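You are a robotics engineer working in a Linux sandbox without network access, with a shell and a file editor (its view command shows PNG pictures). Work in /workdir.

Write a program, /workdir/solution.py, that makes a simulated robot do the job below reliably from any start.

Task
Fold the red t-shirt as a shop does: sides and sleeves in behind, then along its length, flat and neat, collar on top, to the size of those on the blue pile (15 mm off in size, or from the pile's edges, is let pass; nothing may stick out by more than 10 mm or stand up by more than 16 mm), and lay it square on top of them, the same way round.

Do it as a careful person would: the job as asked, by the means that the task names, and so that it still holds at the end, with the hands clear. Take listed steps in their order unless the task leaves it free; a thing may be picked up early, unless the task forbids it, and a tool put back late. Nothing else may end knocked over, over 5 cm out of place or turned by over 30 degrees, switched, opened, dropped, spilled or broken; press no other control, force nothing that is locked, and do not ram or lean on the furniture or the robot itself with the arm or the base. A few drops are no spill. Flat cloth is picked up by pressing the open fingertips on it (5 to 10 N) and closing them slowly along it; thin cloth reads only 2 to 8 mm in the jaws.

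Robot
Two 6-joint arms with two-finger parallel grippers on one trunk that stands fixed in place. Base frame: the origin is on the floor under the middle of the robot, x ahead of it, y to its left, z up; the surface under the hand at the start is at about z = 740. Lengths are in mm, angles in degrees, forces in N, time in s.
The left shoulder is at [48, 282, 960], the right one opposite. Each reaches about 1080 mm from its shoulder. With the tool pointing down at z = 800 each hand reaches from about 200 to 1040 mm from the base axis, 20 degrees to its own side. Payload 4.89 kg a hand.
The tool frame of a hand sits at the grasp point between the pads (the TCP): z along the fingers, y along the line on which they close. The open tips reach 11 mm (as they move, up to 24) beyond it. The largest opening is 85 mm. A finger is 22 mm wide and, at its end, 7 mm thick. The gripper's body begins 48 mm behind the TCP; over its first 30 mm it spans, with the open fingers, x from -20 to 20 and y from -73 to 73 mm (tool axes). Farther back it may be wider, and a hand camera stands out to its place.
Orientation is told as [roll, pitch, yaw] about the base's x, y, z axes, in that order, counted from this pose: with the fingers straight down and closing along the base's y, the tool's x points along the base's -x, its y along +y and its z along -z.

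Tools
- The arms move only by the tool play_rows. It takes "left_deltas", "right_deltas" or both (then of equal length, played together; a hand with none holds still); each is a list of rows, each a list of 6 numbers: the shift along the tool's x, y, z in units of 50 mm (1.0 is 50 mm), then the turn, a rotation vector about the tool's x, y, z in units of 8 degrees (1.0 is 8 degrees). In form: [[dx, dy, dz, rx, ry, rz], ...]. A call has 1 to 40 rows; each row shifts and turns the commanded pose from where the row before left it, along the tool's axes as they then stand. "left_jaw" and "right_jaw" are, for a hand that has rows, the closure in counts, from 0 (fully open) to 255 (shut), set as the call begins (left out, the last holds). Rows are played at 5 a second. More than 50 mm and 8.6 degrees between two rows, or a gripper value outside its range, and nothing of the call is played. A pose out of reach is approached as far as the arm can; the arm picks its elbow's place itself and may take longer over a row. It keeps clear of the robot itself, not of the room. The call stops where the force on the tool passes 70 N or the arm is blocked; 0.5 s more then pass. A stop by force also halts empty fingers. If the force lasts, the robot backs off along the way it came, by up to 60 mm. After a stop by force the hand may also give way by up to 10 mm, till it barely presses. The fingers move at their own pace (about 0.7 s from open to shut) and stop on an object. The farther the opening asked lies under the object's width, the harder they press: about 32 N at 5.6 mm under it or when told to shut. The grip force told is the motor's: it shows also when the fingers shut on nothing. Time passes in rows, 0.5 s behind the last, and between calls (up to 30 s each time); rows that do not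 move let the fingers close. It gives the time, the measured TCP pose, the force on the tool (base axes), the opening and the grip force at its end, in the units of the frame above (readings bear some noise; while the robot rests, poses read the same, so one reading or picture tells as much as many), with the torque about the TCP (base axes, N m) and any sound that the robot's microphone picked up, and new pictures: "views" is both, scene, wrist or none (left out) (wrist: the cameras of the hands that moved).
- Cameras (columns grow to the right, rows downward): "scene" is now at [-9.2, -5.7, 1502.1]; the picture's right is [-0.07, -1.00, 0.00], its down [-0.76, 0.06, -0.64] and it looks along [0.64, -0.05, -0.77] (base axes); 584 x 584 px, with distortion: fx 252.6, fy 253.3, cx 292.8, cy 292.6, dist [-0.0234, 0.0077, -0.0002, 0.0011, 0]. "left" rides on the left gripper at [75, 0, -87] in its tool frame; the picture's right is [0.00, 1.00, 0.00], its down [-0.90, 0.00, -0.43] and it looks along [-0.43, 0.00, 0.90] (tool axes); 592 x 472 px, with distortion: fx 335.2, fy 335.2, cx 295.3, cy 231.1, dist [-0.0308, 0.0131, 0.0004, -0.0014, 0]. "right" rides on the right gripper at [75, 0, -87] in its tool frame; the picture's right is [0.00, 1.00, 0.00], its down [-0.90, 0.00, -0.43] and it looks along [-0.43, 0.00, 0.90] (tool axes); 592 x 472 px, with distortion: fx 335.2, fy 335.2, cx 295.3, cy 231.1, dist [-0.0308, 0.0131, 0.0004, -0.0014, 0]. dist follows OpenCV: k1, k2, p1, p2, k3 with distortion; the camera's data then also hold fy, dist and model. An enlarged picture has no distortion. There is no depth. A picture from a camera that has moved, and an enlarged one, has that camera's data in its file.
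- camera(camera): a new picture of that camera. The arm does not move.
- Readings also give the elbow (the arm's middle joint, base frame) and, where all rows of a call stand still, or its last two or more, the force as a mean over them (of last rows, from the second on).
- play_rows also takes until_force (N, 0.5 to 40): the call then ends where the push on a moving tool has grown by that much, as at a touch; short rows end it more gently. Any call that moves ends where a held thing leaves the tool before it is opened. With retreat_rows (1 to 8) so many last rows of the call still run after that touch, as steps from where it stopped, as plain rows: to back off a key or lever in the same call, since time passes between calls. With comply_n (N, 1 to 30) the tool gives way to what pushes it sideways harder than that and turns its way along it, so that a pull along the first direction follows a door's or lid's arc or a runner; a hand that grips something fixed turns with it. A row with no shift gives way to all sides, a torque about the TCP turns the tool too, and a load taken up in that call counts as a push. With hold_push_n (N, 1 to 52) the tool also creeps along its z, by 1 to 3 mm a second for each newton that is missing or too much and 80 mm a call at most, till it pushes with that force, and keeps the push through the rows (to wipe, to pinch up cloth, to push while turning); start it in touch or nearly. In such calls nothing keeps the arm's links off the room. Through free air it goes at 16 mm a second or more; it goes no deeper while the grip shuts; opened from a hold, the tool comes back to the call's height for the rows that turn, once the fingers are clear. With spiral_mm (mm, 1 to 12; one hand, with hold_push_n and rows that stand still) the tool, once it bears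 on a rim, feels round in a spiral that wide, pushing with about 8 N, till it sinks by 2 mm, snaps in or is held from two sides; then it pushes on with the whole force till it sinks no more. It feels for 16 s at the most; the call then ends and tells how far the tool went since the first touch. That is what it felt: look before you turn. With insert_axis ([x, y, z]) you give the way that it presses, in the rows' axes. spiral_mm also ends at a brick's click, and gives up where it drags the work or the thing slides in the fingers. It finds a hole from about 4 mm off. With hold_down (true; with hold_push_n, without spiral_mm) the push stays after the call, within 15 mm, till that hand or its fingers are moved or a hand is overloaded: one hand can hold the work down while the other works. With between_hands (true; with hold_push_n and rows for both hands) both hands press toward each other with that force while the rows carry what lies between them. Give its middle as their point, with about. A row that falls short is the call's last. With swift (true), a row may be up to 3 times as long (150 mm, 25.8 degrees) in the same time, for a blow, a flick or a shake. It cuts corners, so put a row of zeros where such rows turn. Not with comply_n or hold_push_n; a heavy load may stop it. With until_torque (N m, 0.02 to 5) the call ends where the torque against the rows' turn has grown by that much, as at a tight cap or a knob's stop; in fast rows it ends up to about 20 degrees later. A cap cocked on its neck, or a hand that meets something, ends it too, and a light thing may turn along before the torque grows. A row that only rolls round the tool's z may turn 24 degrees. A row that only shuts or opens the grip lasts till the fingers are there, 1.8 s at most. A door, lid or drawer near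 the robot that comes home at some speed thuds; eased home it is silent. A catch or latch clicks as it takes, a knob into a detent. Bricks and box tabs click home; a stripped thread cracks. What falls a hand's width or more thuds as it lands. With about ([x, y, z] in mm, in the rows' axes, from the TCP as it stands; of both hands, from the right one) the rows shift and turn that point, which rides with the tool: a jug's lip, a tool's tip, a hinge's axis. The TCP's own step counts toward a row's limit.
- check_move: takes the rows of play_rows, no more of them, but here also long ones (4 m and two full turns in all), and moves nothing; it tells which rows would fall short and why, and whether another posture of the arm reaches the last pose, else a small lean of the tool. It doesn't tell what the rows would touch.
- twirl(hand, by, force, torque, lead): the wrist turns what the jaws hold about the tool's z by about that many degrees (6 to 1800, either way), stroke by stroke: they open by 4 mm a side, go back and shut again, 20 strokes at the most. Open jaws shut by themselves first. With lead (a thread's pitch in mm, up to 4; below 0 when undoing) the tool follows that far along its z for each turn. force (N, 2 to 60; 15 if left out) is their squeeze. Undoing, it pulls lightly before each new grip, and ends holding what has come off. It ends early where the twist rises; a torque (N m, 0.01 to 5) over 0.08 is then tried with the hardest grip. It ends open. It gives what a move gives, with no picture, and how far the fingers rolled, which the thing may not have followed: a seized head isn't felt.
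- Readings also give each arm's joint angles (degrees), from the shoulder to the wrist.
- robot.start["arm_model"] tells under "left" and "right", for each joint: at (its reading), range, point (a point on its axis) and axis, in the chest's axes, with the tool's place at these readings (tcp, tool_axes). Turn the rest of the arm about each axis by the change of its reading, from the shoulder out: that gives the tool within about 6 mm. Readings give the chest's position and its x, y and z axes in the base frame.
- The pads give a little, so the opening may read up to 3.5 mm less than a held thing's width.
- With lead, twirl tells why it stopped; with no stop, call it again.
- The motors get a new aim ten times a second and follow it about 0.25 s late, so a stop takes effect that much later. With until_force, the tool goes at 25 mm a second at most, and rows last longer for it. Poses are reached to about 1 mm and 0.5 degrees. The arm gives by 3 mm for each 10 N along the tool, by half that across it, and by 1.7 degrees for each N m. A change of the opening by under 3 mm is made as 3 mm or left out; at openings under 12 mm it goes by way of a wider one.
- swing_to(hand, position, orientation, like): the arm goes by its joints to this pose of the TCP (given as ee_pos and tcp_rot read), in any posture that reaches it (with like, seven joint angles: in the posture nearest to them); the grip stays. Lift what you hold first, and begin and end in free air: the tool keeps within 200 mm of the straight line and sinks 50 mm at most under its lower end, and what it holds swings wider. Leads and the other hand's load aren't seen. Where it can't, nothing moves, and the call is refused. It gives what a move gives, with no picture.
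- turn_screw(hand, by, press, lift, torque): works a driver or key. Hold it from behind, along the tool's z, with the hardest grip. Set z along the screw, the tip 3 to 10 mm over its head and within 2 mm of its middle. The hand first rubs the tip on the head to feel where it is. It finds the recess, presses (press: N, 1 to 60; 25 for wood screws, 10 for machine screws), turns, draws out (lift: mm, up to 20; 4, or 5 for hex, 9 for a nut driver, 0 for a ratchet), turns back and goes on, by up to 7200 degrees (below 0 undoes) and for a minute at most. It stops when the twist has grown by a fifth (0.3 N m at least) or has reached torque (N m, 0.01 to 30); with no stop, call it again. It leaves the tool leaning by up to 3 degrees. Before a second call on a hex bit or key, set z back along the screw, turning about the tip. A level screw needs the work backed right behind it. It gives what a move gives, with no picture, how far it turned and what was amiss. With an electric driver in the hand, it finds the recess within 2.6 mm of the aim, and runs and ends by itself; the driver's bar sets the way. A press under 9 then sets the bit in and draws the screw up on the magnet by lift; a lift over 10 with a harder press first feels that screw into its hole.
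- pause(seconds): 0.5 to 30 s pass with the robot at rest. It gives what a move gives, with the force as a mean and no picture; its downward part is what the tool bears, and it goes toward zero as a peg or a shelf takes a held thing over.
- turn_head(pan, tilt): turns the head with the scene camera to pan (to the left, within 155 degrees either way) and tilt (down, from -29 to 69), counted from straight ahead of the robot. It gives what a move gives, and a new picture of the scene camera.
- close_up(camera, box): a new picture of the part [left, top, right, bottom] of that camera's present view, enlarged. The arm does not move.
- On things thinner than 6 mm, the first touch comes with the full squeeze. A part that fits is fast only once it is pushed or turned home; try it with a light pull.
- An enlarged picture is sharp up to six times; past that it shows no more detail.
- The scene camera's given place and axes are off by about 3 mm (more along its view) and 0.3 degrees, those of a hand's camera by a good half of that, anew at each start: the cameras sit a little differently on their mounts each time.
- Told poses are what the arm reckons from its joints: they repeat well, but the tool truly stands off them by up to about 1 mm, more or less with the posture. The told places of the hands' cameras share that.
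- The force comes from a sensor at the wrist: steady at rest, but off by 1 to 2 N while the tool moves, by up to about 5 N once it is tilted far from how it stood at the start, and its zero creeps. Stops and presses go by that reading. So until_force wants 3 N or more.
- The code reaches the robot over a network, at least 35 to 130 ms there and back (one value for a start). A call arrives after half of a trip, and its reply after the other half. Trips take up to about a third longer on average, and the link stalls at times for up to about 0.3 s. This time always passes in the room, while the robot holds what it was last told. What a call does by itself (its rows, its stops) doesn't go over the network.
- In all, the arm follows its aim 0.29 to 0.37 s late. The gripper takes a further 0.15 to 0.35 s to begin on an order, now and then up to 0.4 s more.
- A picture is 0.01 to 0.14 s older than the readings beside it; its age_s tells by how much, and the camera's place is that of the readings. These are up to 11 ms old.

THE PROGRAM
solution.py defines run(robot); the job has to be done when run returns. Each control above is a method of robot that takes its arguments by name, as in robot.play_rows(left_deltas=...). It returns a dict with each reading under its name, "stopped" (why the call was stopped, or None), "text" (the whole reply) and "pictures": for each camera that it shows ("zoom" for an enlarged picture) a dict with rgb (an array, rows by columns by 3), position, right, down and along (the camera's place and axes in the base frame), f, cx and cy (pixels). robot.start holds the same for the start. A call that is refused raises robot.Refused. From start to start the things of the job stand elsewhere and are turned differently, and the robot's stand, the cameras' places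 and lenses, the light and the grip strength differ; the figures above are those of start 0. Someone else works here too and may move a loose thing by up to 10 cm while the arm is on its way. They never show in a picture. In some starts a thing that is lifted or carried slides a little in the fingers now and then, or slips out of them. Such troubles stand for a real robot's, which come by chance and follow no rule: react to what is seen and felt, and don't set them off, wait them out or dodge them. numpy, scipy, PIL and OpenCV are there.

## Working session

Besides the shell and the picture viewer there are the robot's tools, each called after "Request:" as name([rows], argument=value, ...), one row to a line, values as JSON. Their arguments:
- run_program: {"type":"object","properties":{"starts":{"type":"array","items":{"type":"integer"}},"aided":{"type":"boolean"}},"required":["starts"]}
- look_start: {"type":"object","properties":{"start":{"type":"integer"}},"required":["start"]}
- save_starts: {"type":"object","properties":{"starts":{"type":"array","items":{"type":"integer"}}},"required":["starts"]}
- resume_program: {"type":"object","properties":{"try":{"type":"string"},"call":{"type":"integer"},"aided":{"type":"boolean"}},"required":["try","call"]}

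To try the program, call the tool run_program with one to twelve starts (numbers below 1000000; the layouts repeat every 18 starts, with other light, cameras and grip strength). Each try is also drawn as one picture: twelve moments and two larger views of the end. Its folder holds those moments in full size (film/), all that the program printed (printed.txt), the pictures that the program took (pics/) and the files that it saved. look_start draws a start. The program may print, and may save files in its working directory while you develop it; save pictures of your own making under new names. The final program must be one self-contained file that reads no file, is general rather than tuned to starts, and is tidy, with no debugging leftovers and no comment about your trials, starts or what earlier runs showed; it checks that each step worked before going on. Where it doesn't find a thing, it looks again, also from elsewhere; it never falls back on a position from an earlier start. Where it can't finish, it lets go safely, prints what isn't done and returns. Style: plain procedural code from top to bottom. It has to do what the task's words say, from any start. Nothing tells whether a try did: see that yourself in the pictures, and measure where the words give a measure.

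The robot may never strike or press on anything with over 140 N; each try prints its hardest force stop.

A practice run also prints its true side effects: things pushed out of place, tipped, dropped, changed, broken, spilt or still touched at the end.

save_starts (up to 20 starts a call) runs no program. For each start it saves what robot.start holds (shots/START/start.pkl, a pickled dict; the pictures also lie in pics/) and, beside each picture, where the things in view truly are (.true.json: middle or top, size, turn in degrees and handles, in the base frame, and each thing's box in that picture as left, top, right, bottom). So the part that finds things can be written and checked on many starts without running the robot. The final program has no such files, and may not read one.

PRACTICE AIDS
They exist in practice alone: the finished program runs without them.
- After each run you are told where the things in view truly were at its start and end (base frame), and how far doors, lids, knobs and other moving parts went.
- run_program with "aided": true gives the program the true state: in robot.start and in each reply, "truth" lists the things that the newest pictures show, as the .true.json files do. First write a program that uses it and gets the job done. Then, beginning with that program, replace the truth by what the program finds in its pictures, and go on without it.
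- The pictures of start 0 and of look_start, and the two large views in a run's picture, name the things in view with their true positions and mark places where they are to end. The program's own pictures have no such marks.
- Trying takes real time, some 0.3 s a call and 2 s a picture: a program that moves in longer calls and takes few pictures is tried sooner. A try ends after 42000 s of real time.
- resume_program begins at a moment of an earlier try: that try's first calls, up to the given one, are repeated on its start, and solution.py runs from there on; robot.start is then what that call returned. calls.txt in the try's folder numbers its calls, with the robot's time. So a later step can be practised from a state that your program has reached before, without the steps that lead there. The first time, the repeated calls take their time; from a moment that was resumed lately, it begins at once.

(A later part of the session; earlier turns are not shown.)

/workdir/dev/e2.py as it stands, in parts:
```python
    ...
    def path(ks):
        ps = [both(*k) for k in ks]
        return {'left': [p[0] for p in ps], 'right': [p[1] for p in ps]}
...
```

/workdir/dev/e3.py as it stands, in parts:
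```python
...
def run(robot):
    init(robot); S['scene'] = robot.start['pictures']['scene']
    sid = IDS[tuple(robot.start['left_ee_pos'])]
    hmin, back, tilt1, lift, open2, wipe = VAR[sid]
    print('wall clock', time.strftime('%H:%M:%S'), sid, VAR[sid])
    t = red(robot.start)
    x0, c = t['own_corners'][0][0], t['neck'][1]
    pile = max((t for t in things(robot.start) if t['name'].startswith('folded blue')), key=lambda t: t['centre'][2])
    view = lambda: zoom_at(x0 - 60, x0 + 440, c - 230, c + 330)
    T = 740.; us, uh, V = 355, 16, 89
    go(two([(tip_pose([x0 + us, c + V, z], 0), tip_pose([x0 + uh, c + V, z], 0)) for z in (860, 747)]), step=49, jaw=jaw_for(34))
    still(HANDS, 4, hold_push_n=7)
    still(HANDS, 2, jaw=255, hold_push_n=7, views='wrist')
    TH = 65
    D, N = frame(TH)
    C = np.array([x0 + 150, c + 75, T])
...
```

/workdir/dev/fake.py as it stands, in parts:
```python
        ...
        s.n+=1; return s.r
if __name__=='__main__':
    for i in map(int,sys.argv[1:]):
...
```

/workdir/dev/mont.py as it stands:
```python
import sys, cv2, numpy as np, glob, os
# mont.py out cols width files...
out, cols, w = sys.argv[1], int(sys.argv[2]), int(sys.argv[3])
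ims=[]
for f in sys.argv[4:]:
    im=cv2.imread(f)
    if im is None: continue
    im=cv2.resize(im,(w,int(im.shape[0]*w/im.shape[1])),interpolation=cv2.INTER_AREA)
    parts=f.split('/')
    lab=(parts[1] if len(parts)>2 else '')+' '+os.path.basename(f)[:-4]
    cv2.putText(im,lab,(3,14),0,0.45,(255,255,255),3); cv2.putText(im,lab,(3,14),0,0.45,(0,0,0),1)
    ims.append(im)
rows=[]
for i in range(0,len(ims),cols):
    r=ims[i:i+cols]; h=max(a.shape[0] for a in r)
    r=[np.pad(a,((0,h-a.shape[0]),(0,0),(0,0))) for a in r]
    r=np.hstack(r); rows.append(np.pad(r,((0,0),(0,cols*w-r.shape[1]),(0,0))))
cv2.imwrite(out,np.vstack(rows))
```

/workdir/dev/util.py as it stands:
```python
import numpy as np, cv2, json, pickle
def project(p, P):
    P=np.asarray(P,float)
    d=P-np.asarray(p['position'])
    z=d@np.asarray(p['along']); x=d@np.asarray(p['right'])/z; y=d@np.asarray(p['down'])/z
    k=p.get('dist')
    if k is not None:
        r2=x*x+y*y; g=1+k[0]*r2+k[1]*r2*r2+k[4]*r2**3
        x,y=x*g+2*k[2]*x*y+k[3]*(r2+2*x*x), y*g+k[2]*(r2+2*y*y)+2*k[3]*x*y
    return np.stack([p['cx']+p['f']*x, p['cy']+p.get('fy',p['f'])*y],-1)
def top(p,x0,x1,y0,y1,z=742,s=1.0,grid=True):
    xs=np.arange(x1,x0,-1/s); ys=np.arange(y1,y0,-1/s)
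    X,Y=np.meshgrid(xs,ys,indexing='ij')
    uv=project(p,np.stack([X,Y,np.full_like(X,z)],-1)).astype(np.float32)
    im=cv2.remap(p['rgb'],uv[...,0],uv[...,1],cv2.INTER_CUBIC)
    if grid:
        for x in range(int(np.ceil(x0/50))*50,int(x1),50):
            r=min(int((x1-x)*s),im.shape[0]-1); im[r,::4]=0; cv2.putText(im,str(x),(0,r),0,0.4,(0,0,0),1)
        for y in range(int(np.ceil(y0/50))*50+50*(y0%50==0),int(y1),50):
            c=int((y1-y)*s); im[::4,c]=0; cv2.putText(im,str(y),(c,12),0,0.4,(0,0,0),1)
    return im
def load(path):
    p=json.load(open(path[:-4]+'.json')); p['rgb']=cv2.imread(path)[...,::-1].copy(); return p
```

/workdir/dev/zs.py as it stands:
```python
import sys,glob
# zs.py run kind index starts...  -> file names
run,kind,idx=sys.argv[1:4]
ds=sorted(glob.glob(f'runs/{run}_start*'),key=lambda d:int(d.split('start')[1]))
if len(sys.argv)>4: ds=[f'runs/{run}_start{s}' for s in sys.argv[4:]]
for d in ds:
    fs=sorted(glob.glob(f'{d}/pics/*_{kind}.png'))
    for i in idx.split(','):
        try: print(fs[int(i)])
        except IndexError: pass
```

View /workdir/dev/t.png

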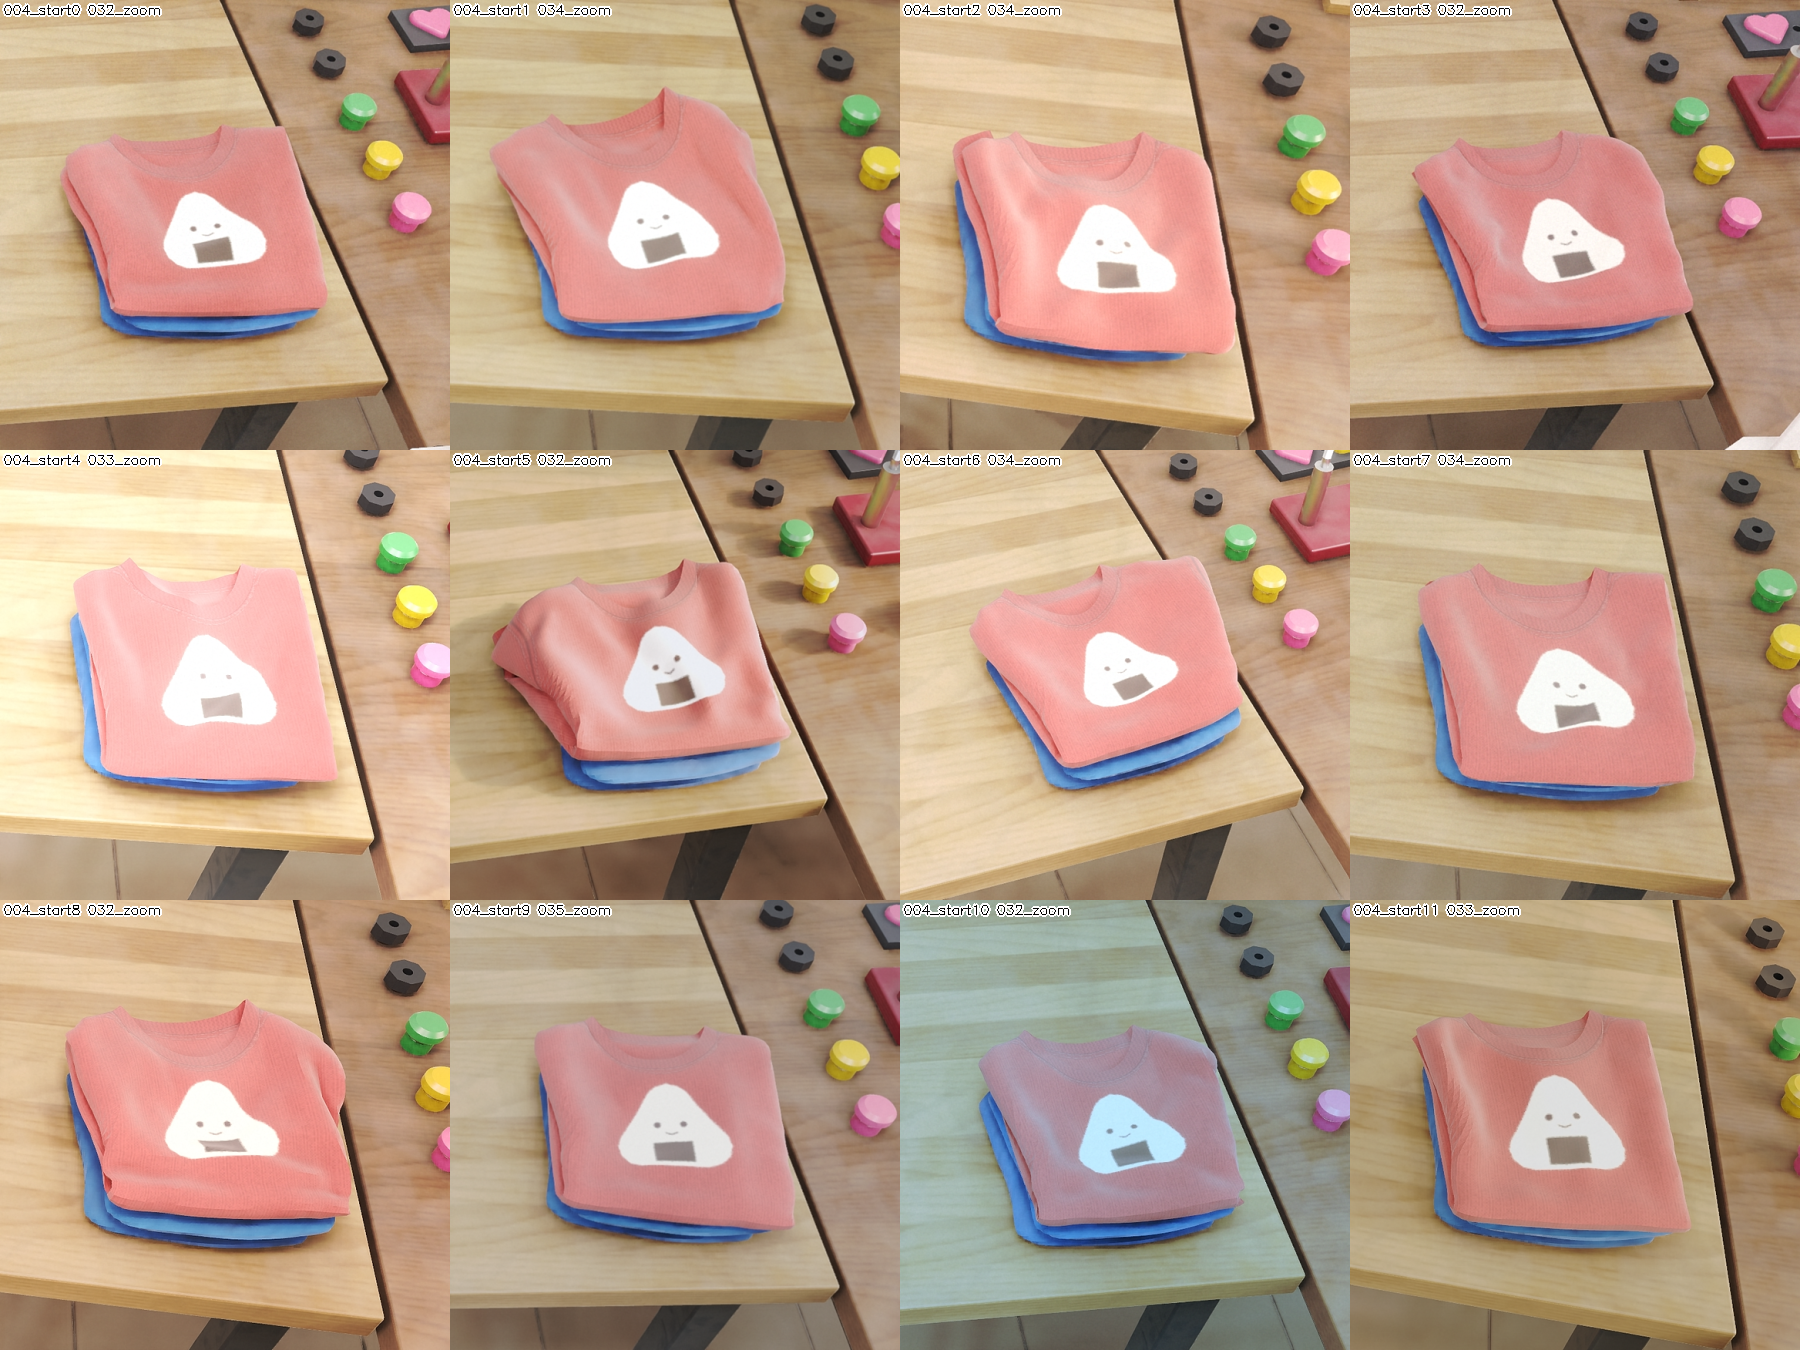

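View /workdir/dev/t2.png

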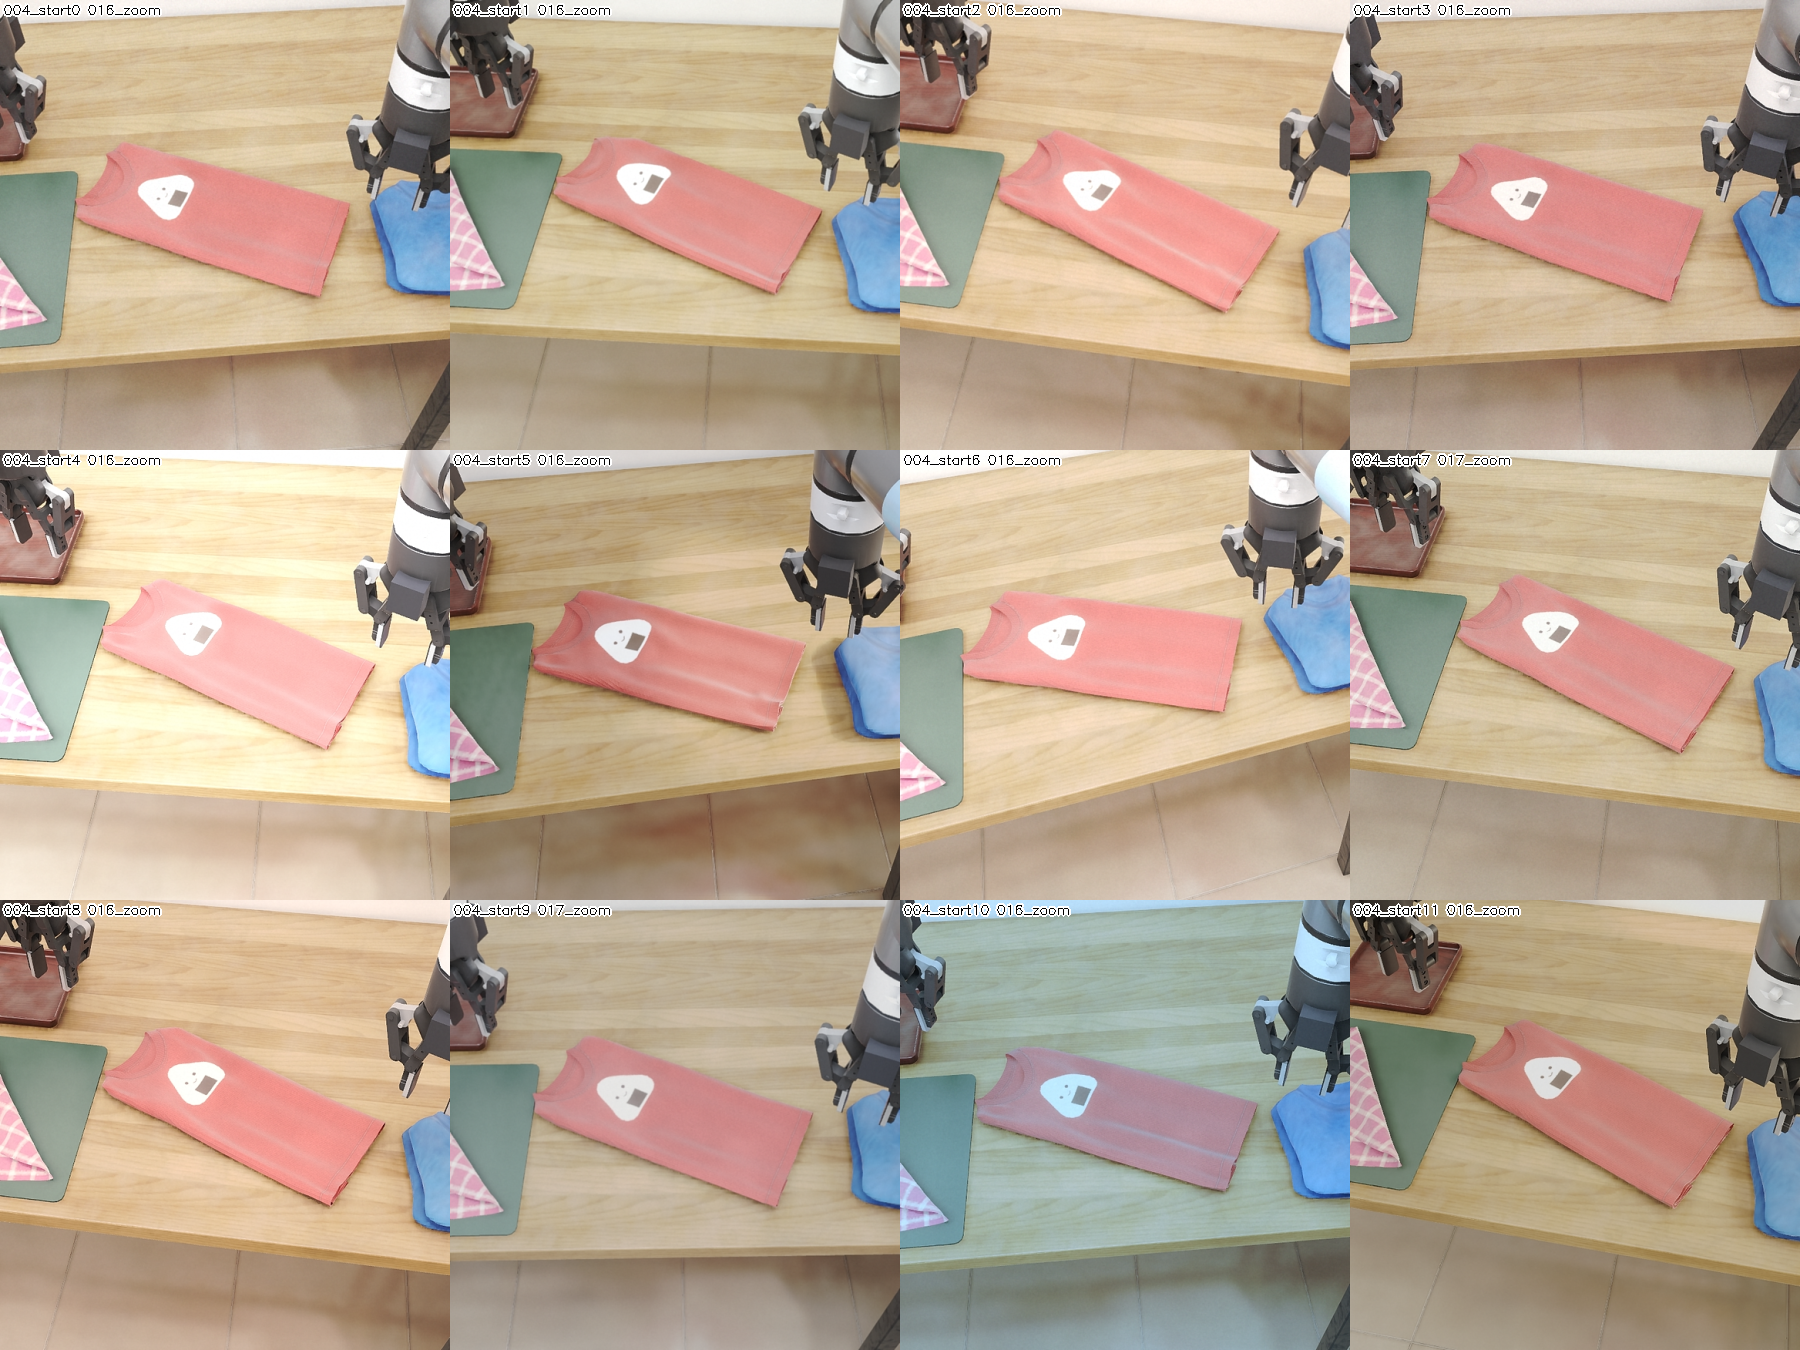

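```bash
cd /workdir; cat > dev/final_top.py <<'E'
import sys,glob,json; sys.path.insert(0,'dev')
from util import *
def rect(p,C,psi,a0,a1,b0,b1,z,s=1.5):
    A=np.array([np.cos(psi),np.sin(psi)]);B=np.array([-A[1],A[0]])
    a,b=np.meshgrid(np.arange(a1,a0,-1/s),np.arange(b1,b0,-1/s),indexing='ij')
    P=np.dstack([C[0]+a*A[0]+b*B[0],C[1]+a*A[1]+b*B[1],np.full_like(a,z)])
    uv=project(p,P).astype(np.float32)
    return cv2.remap(p['rgb'],uv[...,0],uv[...,1],cv2.INTER_LINEAR)
def pile_of(s):
    t=json.load(open(f'shots/{s%18}/pics/000_scene.true.json'))['things']
    return max((o for o in t if o['name'].startswith('folded blue')),key=lambda o:o['centre'][2])
if __name__=='__main__':
    run,kind,idx=sys.argv[1],sys.argv[2],int(sys.argv[3]); ims=[]
    for d in sorted(glob.glob(f'runs/{run}_start*'),key=lambda d:int(d.split('start')[1])):
        s=int(d.split('start')[1]); o=pile_of(s)
        p=load(sorted(glob.glob(f'{d}/pics/*_{kind}.png'))[idx])
        im=rect(p,o['centre'],np.radians(o['yaw']+90),-135,135,-135,135,float(sys.argv[4]) if len(sys.argv)>4 else 795)
        for m,c in ((0,(0,0,0)),(10,(255,255,255))):
            cv2.rectangle(im,(int((135-90-m)*1.5),int((135-99.5-m)*1.5)),(int((135+90+m)*1.5),int((135+99.5+m)*1.5)),c,1)
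        cv2.putText(im,str(s),(3,18),0,0.6,(0,0,0),2); ims.append(im)
    while len(ims)%4: ims.append(ims[0]*0)
    cv2.imwrite('dev/t.png',np.vstack([np.hstack(ims[i:i+4]) for i in range(0,len(ims),4)])[...,::-1])
E
python3 dev/final_top.py 004 zoom -1 797; python3 dev/mont.py dev/t2.png 4 400 $(python3 dev/zs.py 004 zoom 3)
```

```text
(no output)
```

View /workdir/dev/t.png

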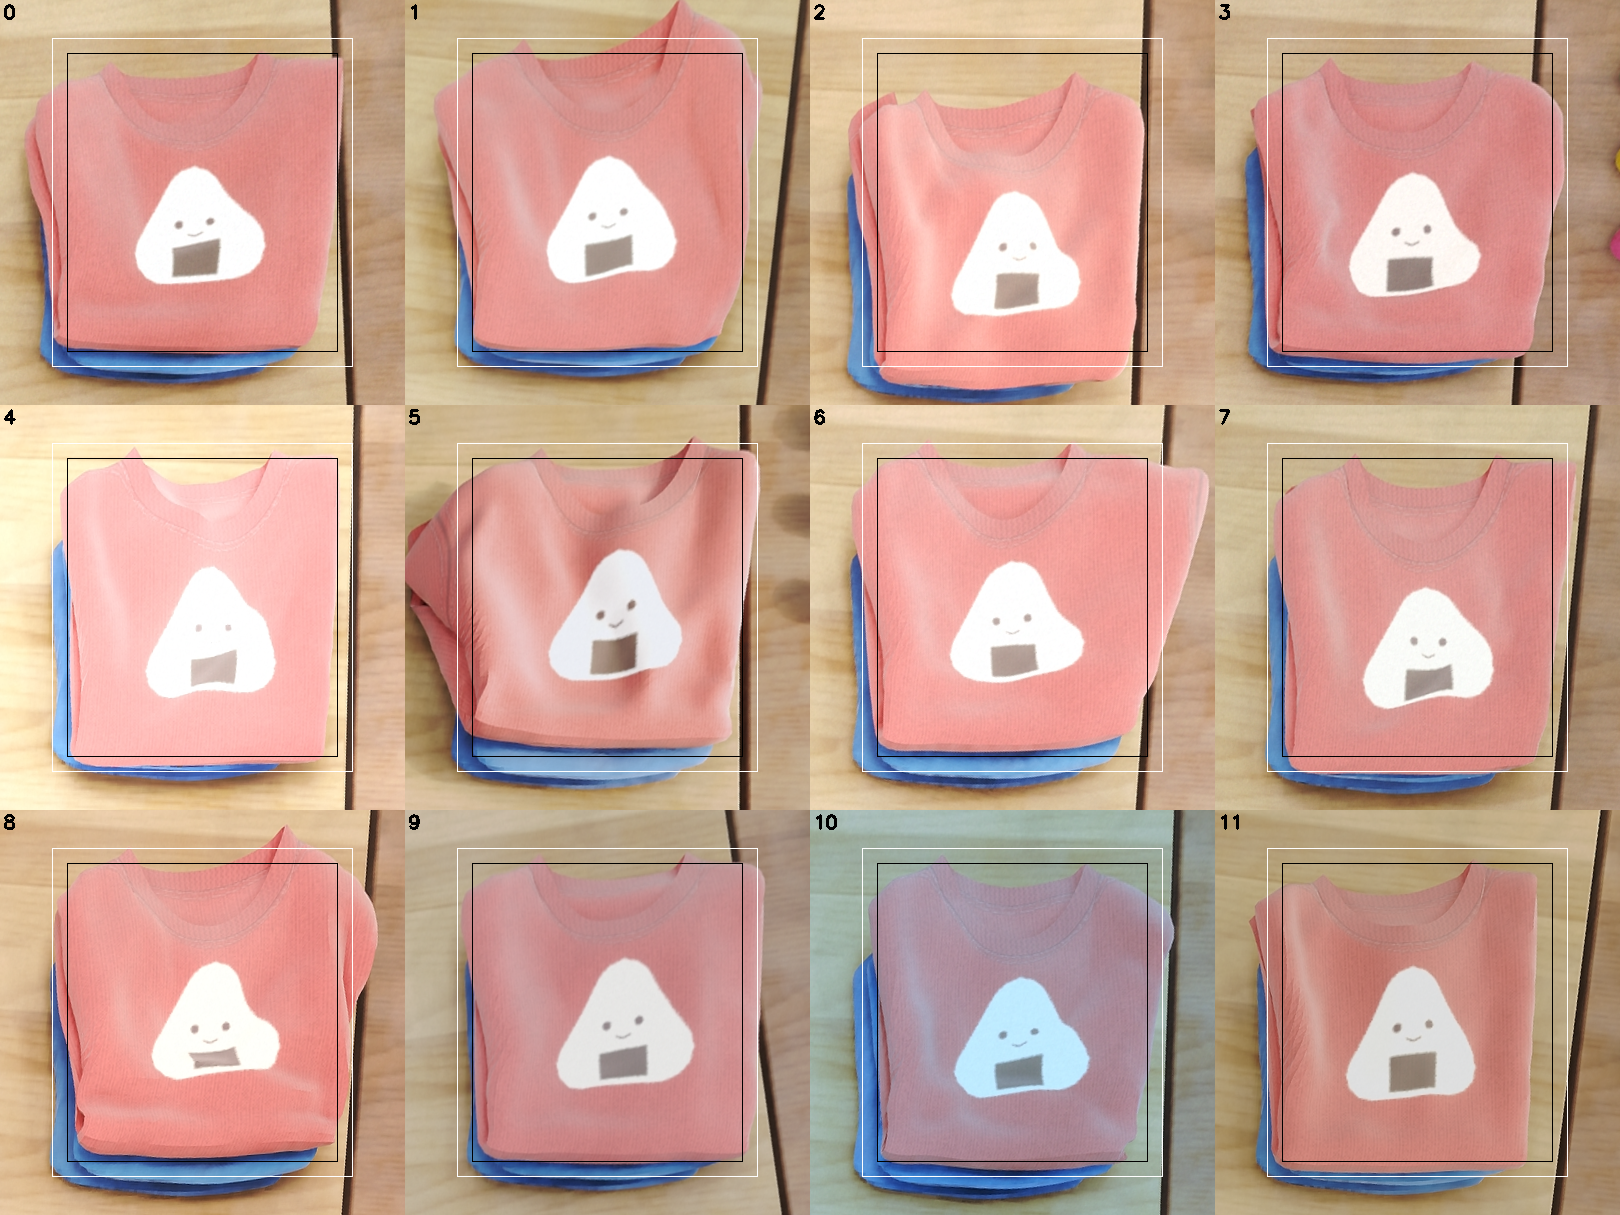

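View /workdir/dev/t2.png

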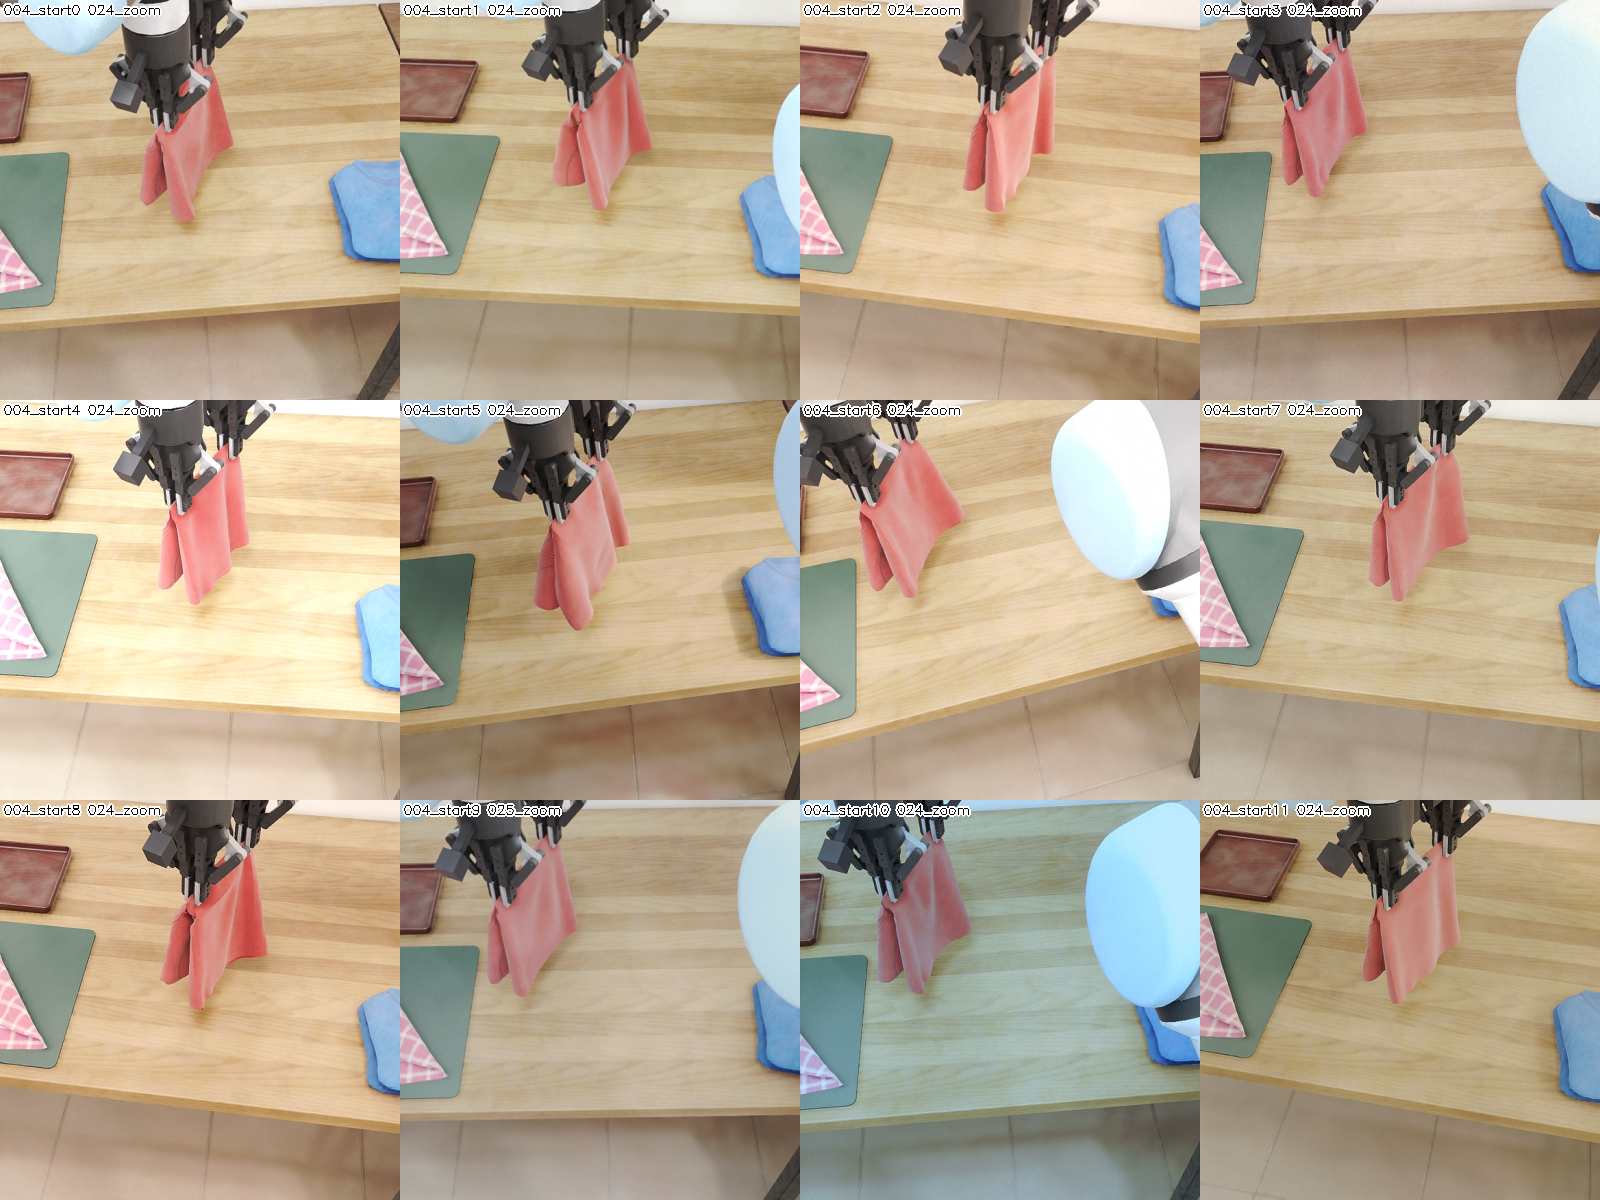

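```bash
cd /workdir; ls; ls dev runs
```

```text
__pycache__
dev
pics
runs
shots
solution.py
start0
dev:
e1.py
e2.py
e3.py
fake.py
final_top.py
h0.png
h3.png
h9.png
k1.py
kin.py
lib.py
m0.png
m1.png
mk.py
mont.py
t.png
t2.png
util.py
zs.py

runs:
002_start0
003_start0
003_start3
003_start9
004_start0
004_start1
004_start10
004_start11
004_start2
004_start3
004_start4
004_start5
004_start6
004_start7
004_start8
004_start9
```

```bash
cd /workdir; cat dev/lib.py; cat dev/e3.py
```

```text
import time
import numpy as np, cv2
from scipy.spatial.transform import Rotation as Rot

DOWN = np.diag([-1., 1., -1.])
S = {}
HANDS = ('left', 'right')

def axes(roll=0, pitch=0, yaw=0):
    return Rot.from_euler('xyz', [roll, pitch, yaw], degrees=True).as_matrix() @ DOWN

def note(r, tag=''):
    S['r'] = r
    print('%-10s t=%.1f real=%.0f stop=%s' % (tag, r['time'], time.time() - S['t0'], r['stopped']), ' | '.join(
        '%s %s %s F%s o%.1f' % (h[0], r[h + '_ee_pos'], r[h + '_tcp_rot'], r[h + '_force'], r[h + '_opening']) for h in HANDS), flush=True)
    return r

def pose(h):
    return np.array(S['r'][h + '_ee_pos'], float), axes(*S['r'][h + '_tcp_rot'])

def init(robot):
    S['robot'] = robot; S['r'] = robot.start; S['t0'] = time.time()

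def rows_for(paths, step, turn=8.0):
    cur = {h: pose(h) for h in paths}
    rows = {h: [] for h in paths}
    for k in range(len(next(iter(paths.values())))):
        leg = {}
        n = 1
        for h in paths:
            p, R = paths[h][k]
            p = np.asarray(p, float)
            R = cur[h][1] if R is None else R
            rv = Rot.from_matrix(cur[h][1].T @ R).as_rotvec()
            leg[h] = (p, R, rv)
            n = max(n, int(np.ceil(np.linalg.norm(p - cur[h][0]) / step - 1e-6)), int(np.ceil(np.degrees(np.linalg.norm(rv)) / turn)))
        for h in paths:
            p, R, rv = leg[h]
            p0, R0 = cur[h]
            for i in range(n):
                Ri = R0 @ Rot.from_rotvec(rv * i / n).as_matrix()
                rows[h].append([*(Ri.T @ (p - p0) / n / 50), *(np.degrees(rv) / n / 8)])
            cur[h] = (p, R)
    return {h: [[float(v) for v in r] for r in rows[h]] for h in rows}

def go(paths, step=45, jaw=None, tag='go', rest=0, **kw):
    rows = rows_for(paths, step)
    for h in rows: rows[h] += [[0.] * 6] * rest
    n = len(next(iter(rows.values())))
    for i in range(0, n, 40):
        a = {h + '_deltas': rows[h][i:i + 40] for h in rows}
        if jaw is not None:
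            a.update({h + '_jaw': int(jaw) for h in rows})
        k = dict(kw)
        if i + 40 < n: k.pop('views', None)
        r = note(S['robot'].play_rows(**a, **k), tag)
        if r['stopped']: break
    return r

def still(hands, n, jaw=None, tag='still', **kw):
    a = {h + '_deltas': [[0.] * 6] * n for h in hands}
    if jaw is not None:
        a.update({h + '_jaw': int(jaw) for h in hands})
    return note(S['robot'].play_rows(**a, **kw), tag)

def check(paths):
    rows = rows_for(paths, 45)
    r = S['robot'].check_move(**{h + '_deltas': rows[h][:40] for h in rows})
    return r

def jaw_for(mm):
    return int(round(255 * (1 - mm / 85.0)))

def zoom(box=None):
    p = S['robot'].start['pictures']['scene']
    return S['robot'].close_up(camera='scene', box=box or [205, 215, 415, 385])

def zoom_at(x0, x1, y0, y1, z=745):
    p = S['scene']
    P = np.array([[x, y, z] for x in (x0, x1) for y in (y0, y1)], float) - p['position']
    u = p['cx'] + p['f'] * (P @ p['right']) / (P @ p['along']); v = p['cy'] + p['f'] * (P @ p['down']) / (P @ p['along'])
    r = S['robot'].close_up(camera='scene', box=[int(u.min()), int(v.min()), int(u.max()), int(v.max())])
    for t in r.get('truth', []) or []:
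        if 'shirt' in t['name']: print('   ', {k: v for k, v in t.items() if k not in ('box', 'corners')})
    return r

UP = np.array([0, 0, 1.])
def frame(th):
    d = np.array([np.cos(np.radians(th)), np.sin(np.radians(th)), 0])
    return d, np.array([-d[1], d[0], 0])

def tip_pose(tip, yaw, lean_to=None, lean=0):
    R = axes(0, 0, yaw)
    if lean:
        R = Rot.from_rotvec(np.cross(UP, lean_to) * np.radians(lean)).as_matrix() @ R
    return np.asarray(tip, float) - 24 * R[:, 2], R

def two(ps):
    return {'left': [p[0] for p in ps], 'right': [p[1] for p in ps]}

def things(r):
    tr = r['truth']
    return tr['things'] if isinstance(tr, dict) else tr

def red(r):
    return [t for t in things(r) if t['name'].startswith('red t')][0]
VAR = {  # hmin, back, tilt1, lift, open2, wipe
 0: (95, 'high', 35, 'sym', 40, 0), 1: (95, 'low', 35, 'sym', 40, 1), 2: (95, 'high', 0, 'sym', 50, 1),
 3: (55, 'high', 35, 'peel', 50, 0), 4: (55, 'low', 0, 'sym', 50, 1), 5: (55, 'high', 0, 'sym', 32, 0),
 6: (75, 'low', 35, 'peel', 32, 1), 7: (120, 'high', 35, 'sym', 50, 1), 8: (120, 'slack', 35, 'sym', 40, 0),
 9: (95, 'high', 35, 'peel', 40, 1), 10: (95, 'slack', 0, 'peel', 40, 0), 11: (95, 'slack', 35, 'sym', 50, 1)}

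def run(robot):
    init(robot); S['scene'] = robot.start['pictures']['scene']
    sid = IDS[tuple(robot.start['left_ee_pos'])]
    hmin, back, tilt1, lift, open2, wipe = VAR[sid]
    print('wall clock', time.strftime('%H:%M:%S'), sid, VAR[sid])
    t = red(robot.start)
    x0, c = t['own_corners'][0][0], t['neck'][1]
    pile = max((t for t in things(robot.start) if t['name'].startswith('folded blue')), key=lambda t: t['centre'][2])
    view = lambda: zoom_at(x0 - 60, x0 + 440, c - 230, c + 330)
    T = 740.; us, uh, V = 355, 16, 89
    go(two([(tip_pose([x0 + us, c + V, z], 0), tip_pose([x0 + uh, c + V, z], 0)) for z in (860, 747)]), step=49, jaw=jaw_for(34))
    still(HANDS, 4, hold_push_n=7)
    still(HANDS, 2, jaw=255, hold_push_n=7, views='wrist')
    TH = 65
    D, N = frame(TH)
    C = np.array([x0 + 150, c + 75, T])
    def bar(mid, th, lean=0, offs=(0, 0)):
        d, n = frame(th)
        half = (us - uh + 3) / 2
        return tip_pose(mid + d * half + n * offs[0], th, n, lean), tip_pose(mid - d * half + n * offs[1], th, n, lean)
    def at(d, h, lean=0, offs=(0, 0)):
        return bar(C + D * ((us + uh) / 2 - 197) + N * (d - 90) + UP * h, TH, lean, offs)
    m0 = np.array([x0 + (us + uh) / 2, c + V, T])
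    go(two([bar(m0 + UP * 50, 0)]), step=30, jaw=255, views='wrist')
    hang = C + D * ((us + uh) / 2 - 197) + N * 80 + UP * 325
    go(two([bar((m0 + (hang - m0) * f) * [1, 1, 0] + UP * (T + h), TH * f) for f, h in ((.1, 120), (.25, 185), (.45, 245), (.7, 295), (1, 325))]), step=45, views='scene')
    go(two([at(100, 295), at(hmin - 205, hmin)]), step=30)
    t = red(view())
    oc = np.array(t['own_corners'])
    oh, os_ = (oc[1] - C) @ N + 90 - 60, (oc[2] - C) @ N + 90 - 141
    print('offsets hem, sleeve', oh, os_, 'along', (oc[1] - C) @ D, (oc[2] - C) @ D)
    o = ((oh + os_) / 2,) * 2
    if back == 'high':
        go(two([at(-50, 140, 0, o), at(0, 158, 0, o)]), step=30, views='both')
        p = [at(30, 135, 0, o), at(100, 75, tilt1 / 2, o)]
    elif back == 'slack':
        go(two([at(-50, 140, 0, o), at(-20, 150, 0, o)]), step=30, views='both')
        p = [at(-10, 120, 0, o), at(90, 70, tilt1 / 2, o)]
    else:
        go(two([at(-50, 90, 0, o), at(0, 90, 0, o)]), step=30, views='both')
        p = [at(100, 60, tilt1 / 2, o)]
    end = 163 + tilt1 / 35 * 3
    go(two(p + [at(150, 25, tilt1, o), at(end, 6 + tilt1 / 7, tilt1, o)]), step=25, views='wrist')
    view()
    still(HANDS, 1, jaw=jaw_for(20))
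    go(two([at(end + tilt1, 60, tilt1, o), at(end + 30, 130, 0, o)]), step=45, views='wrist')
    C = C + N * o[0]
    um = 190
    def mid(p, th, lean=0):
        d, n = frame(th)
        return tip_pose(p + n * 67, th - 90, -d, lean), tip_pose(p - n * 67, th + 90, -d, lean)
    M = C + D * (um - 197)
    a, b = at(end + 30, 130, 0, o)
    go(two([((a[0] + [0, 60, 60], axes(0, 0, TH - 90)), (b[0] + [0, -80, 60], axes(0, 0, TH + 90)))]), step=49, jaw=jaw_for(open2))
    view()
    go(two([mid(M + UP * 100, TH), mid(M + UP * 11, TH)]), step=49)
    still(HANDS, 4, hold_push_n=7, views='wrist')
    still(HANDS, 2, jaw=255, hold_push_n=7, views='wrist')
    k = 0.6 if lift == 'peel' else 0
    go(two([mid(M + UP * 60 + D * 60 * k, TH)]), step=30, jaw=255, views='wrist')
    go(two([mid(M + UP * 180 + D * 180 * k, TH), mid(M + UP * 220 + D * 180 * k, TH)]), step=35, views='wrist')
    top = M + UP * 220 + D * 180 * k
    view()
    psi = pile['yaw'] + 90
    A, B = frame(psi)
    P = np.array([*pile['centre'][:2], 781.])
    pv = lambda: zoom_at(P[0] - 140, P[0] + 160, P[1] - 150, P[1] + 150, 790)
    far = P + A * 122 + UP * 180
    via = far + B * 190
    go(two([mid(top + (via - top) * f, TH + (psi - TH) * f, 25 * f) for f in np.linspace(0, 1, 10)[1:]] + [mid(far, psi, 25)]), step=35, views='both')
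    go(two([mid(P + A * a + UP * h, psi, l) for a, h, l in ((110, 160, 25), (60, 135, 25), (-20, 80, 22), (-68, 28, 15), (-80, 10, 15))]), step=25, views='wrist')
    pv()
    still(HANDS, 1, jaw=jaw_for(26))
    if wipe:
        go(two([mid(P + A * a + UP * h, psi, l) for a, h, l in ((-80, 14, 15), (-118, 12, 10))]), step=15)
    a = -118 if wipe else -85
    go(two([mid(P + A * a + UP * 60, psi, 10), mid(P + A * -60 + UP * 200, psi, 0)]), step=45, views='wrist')
    a, b = mid(P + A * -60 + UP * 200, psi, 0)
    go(two([((a[0] + [0, 300, 50], None), (b[0] + [150, -150, 50], None))]), step=49, views='wrist')
    pv()
    print('wall clock', time.strftime('%H:%M:%S'))
```

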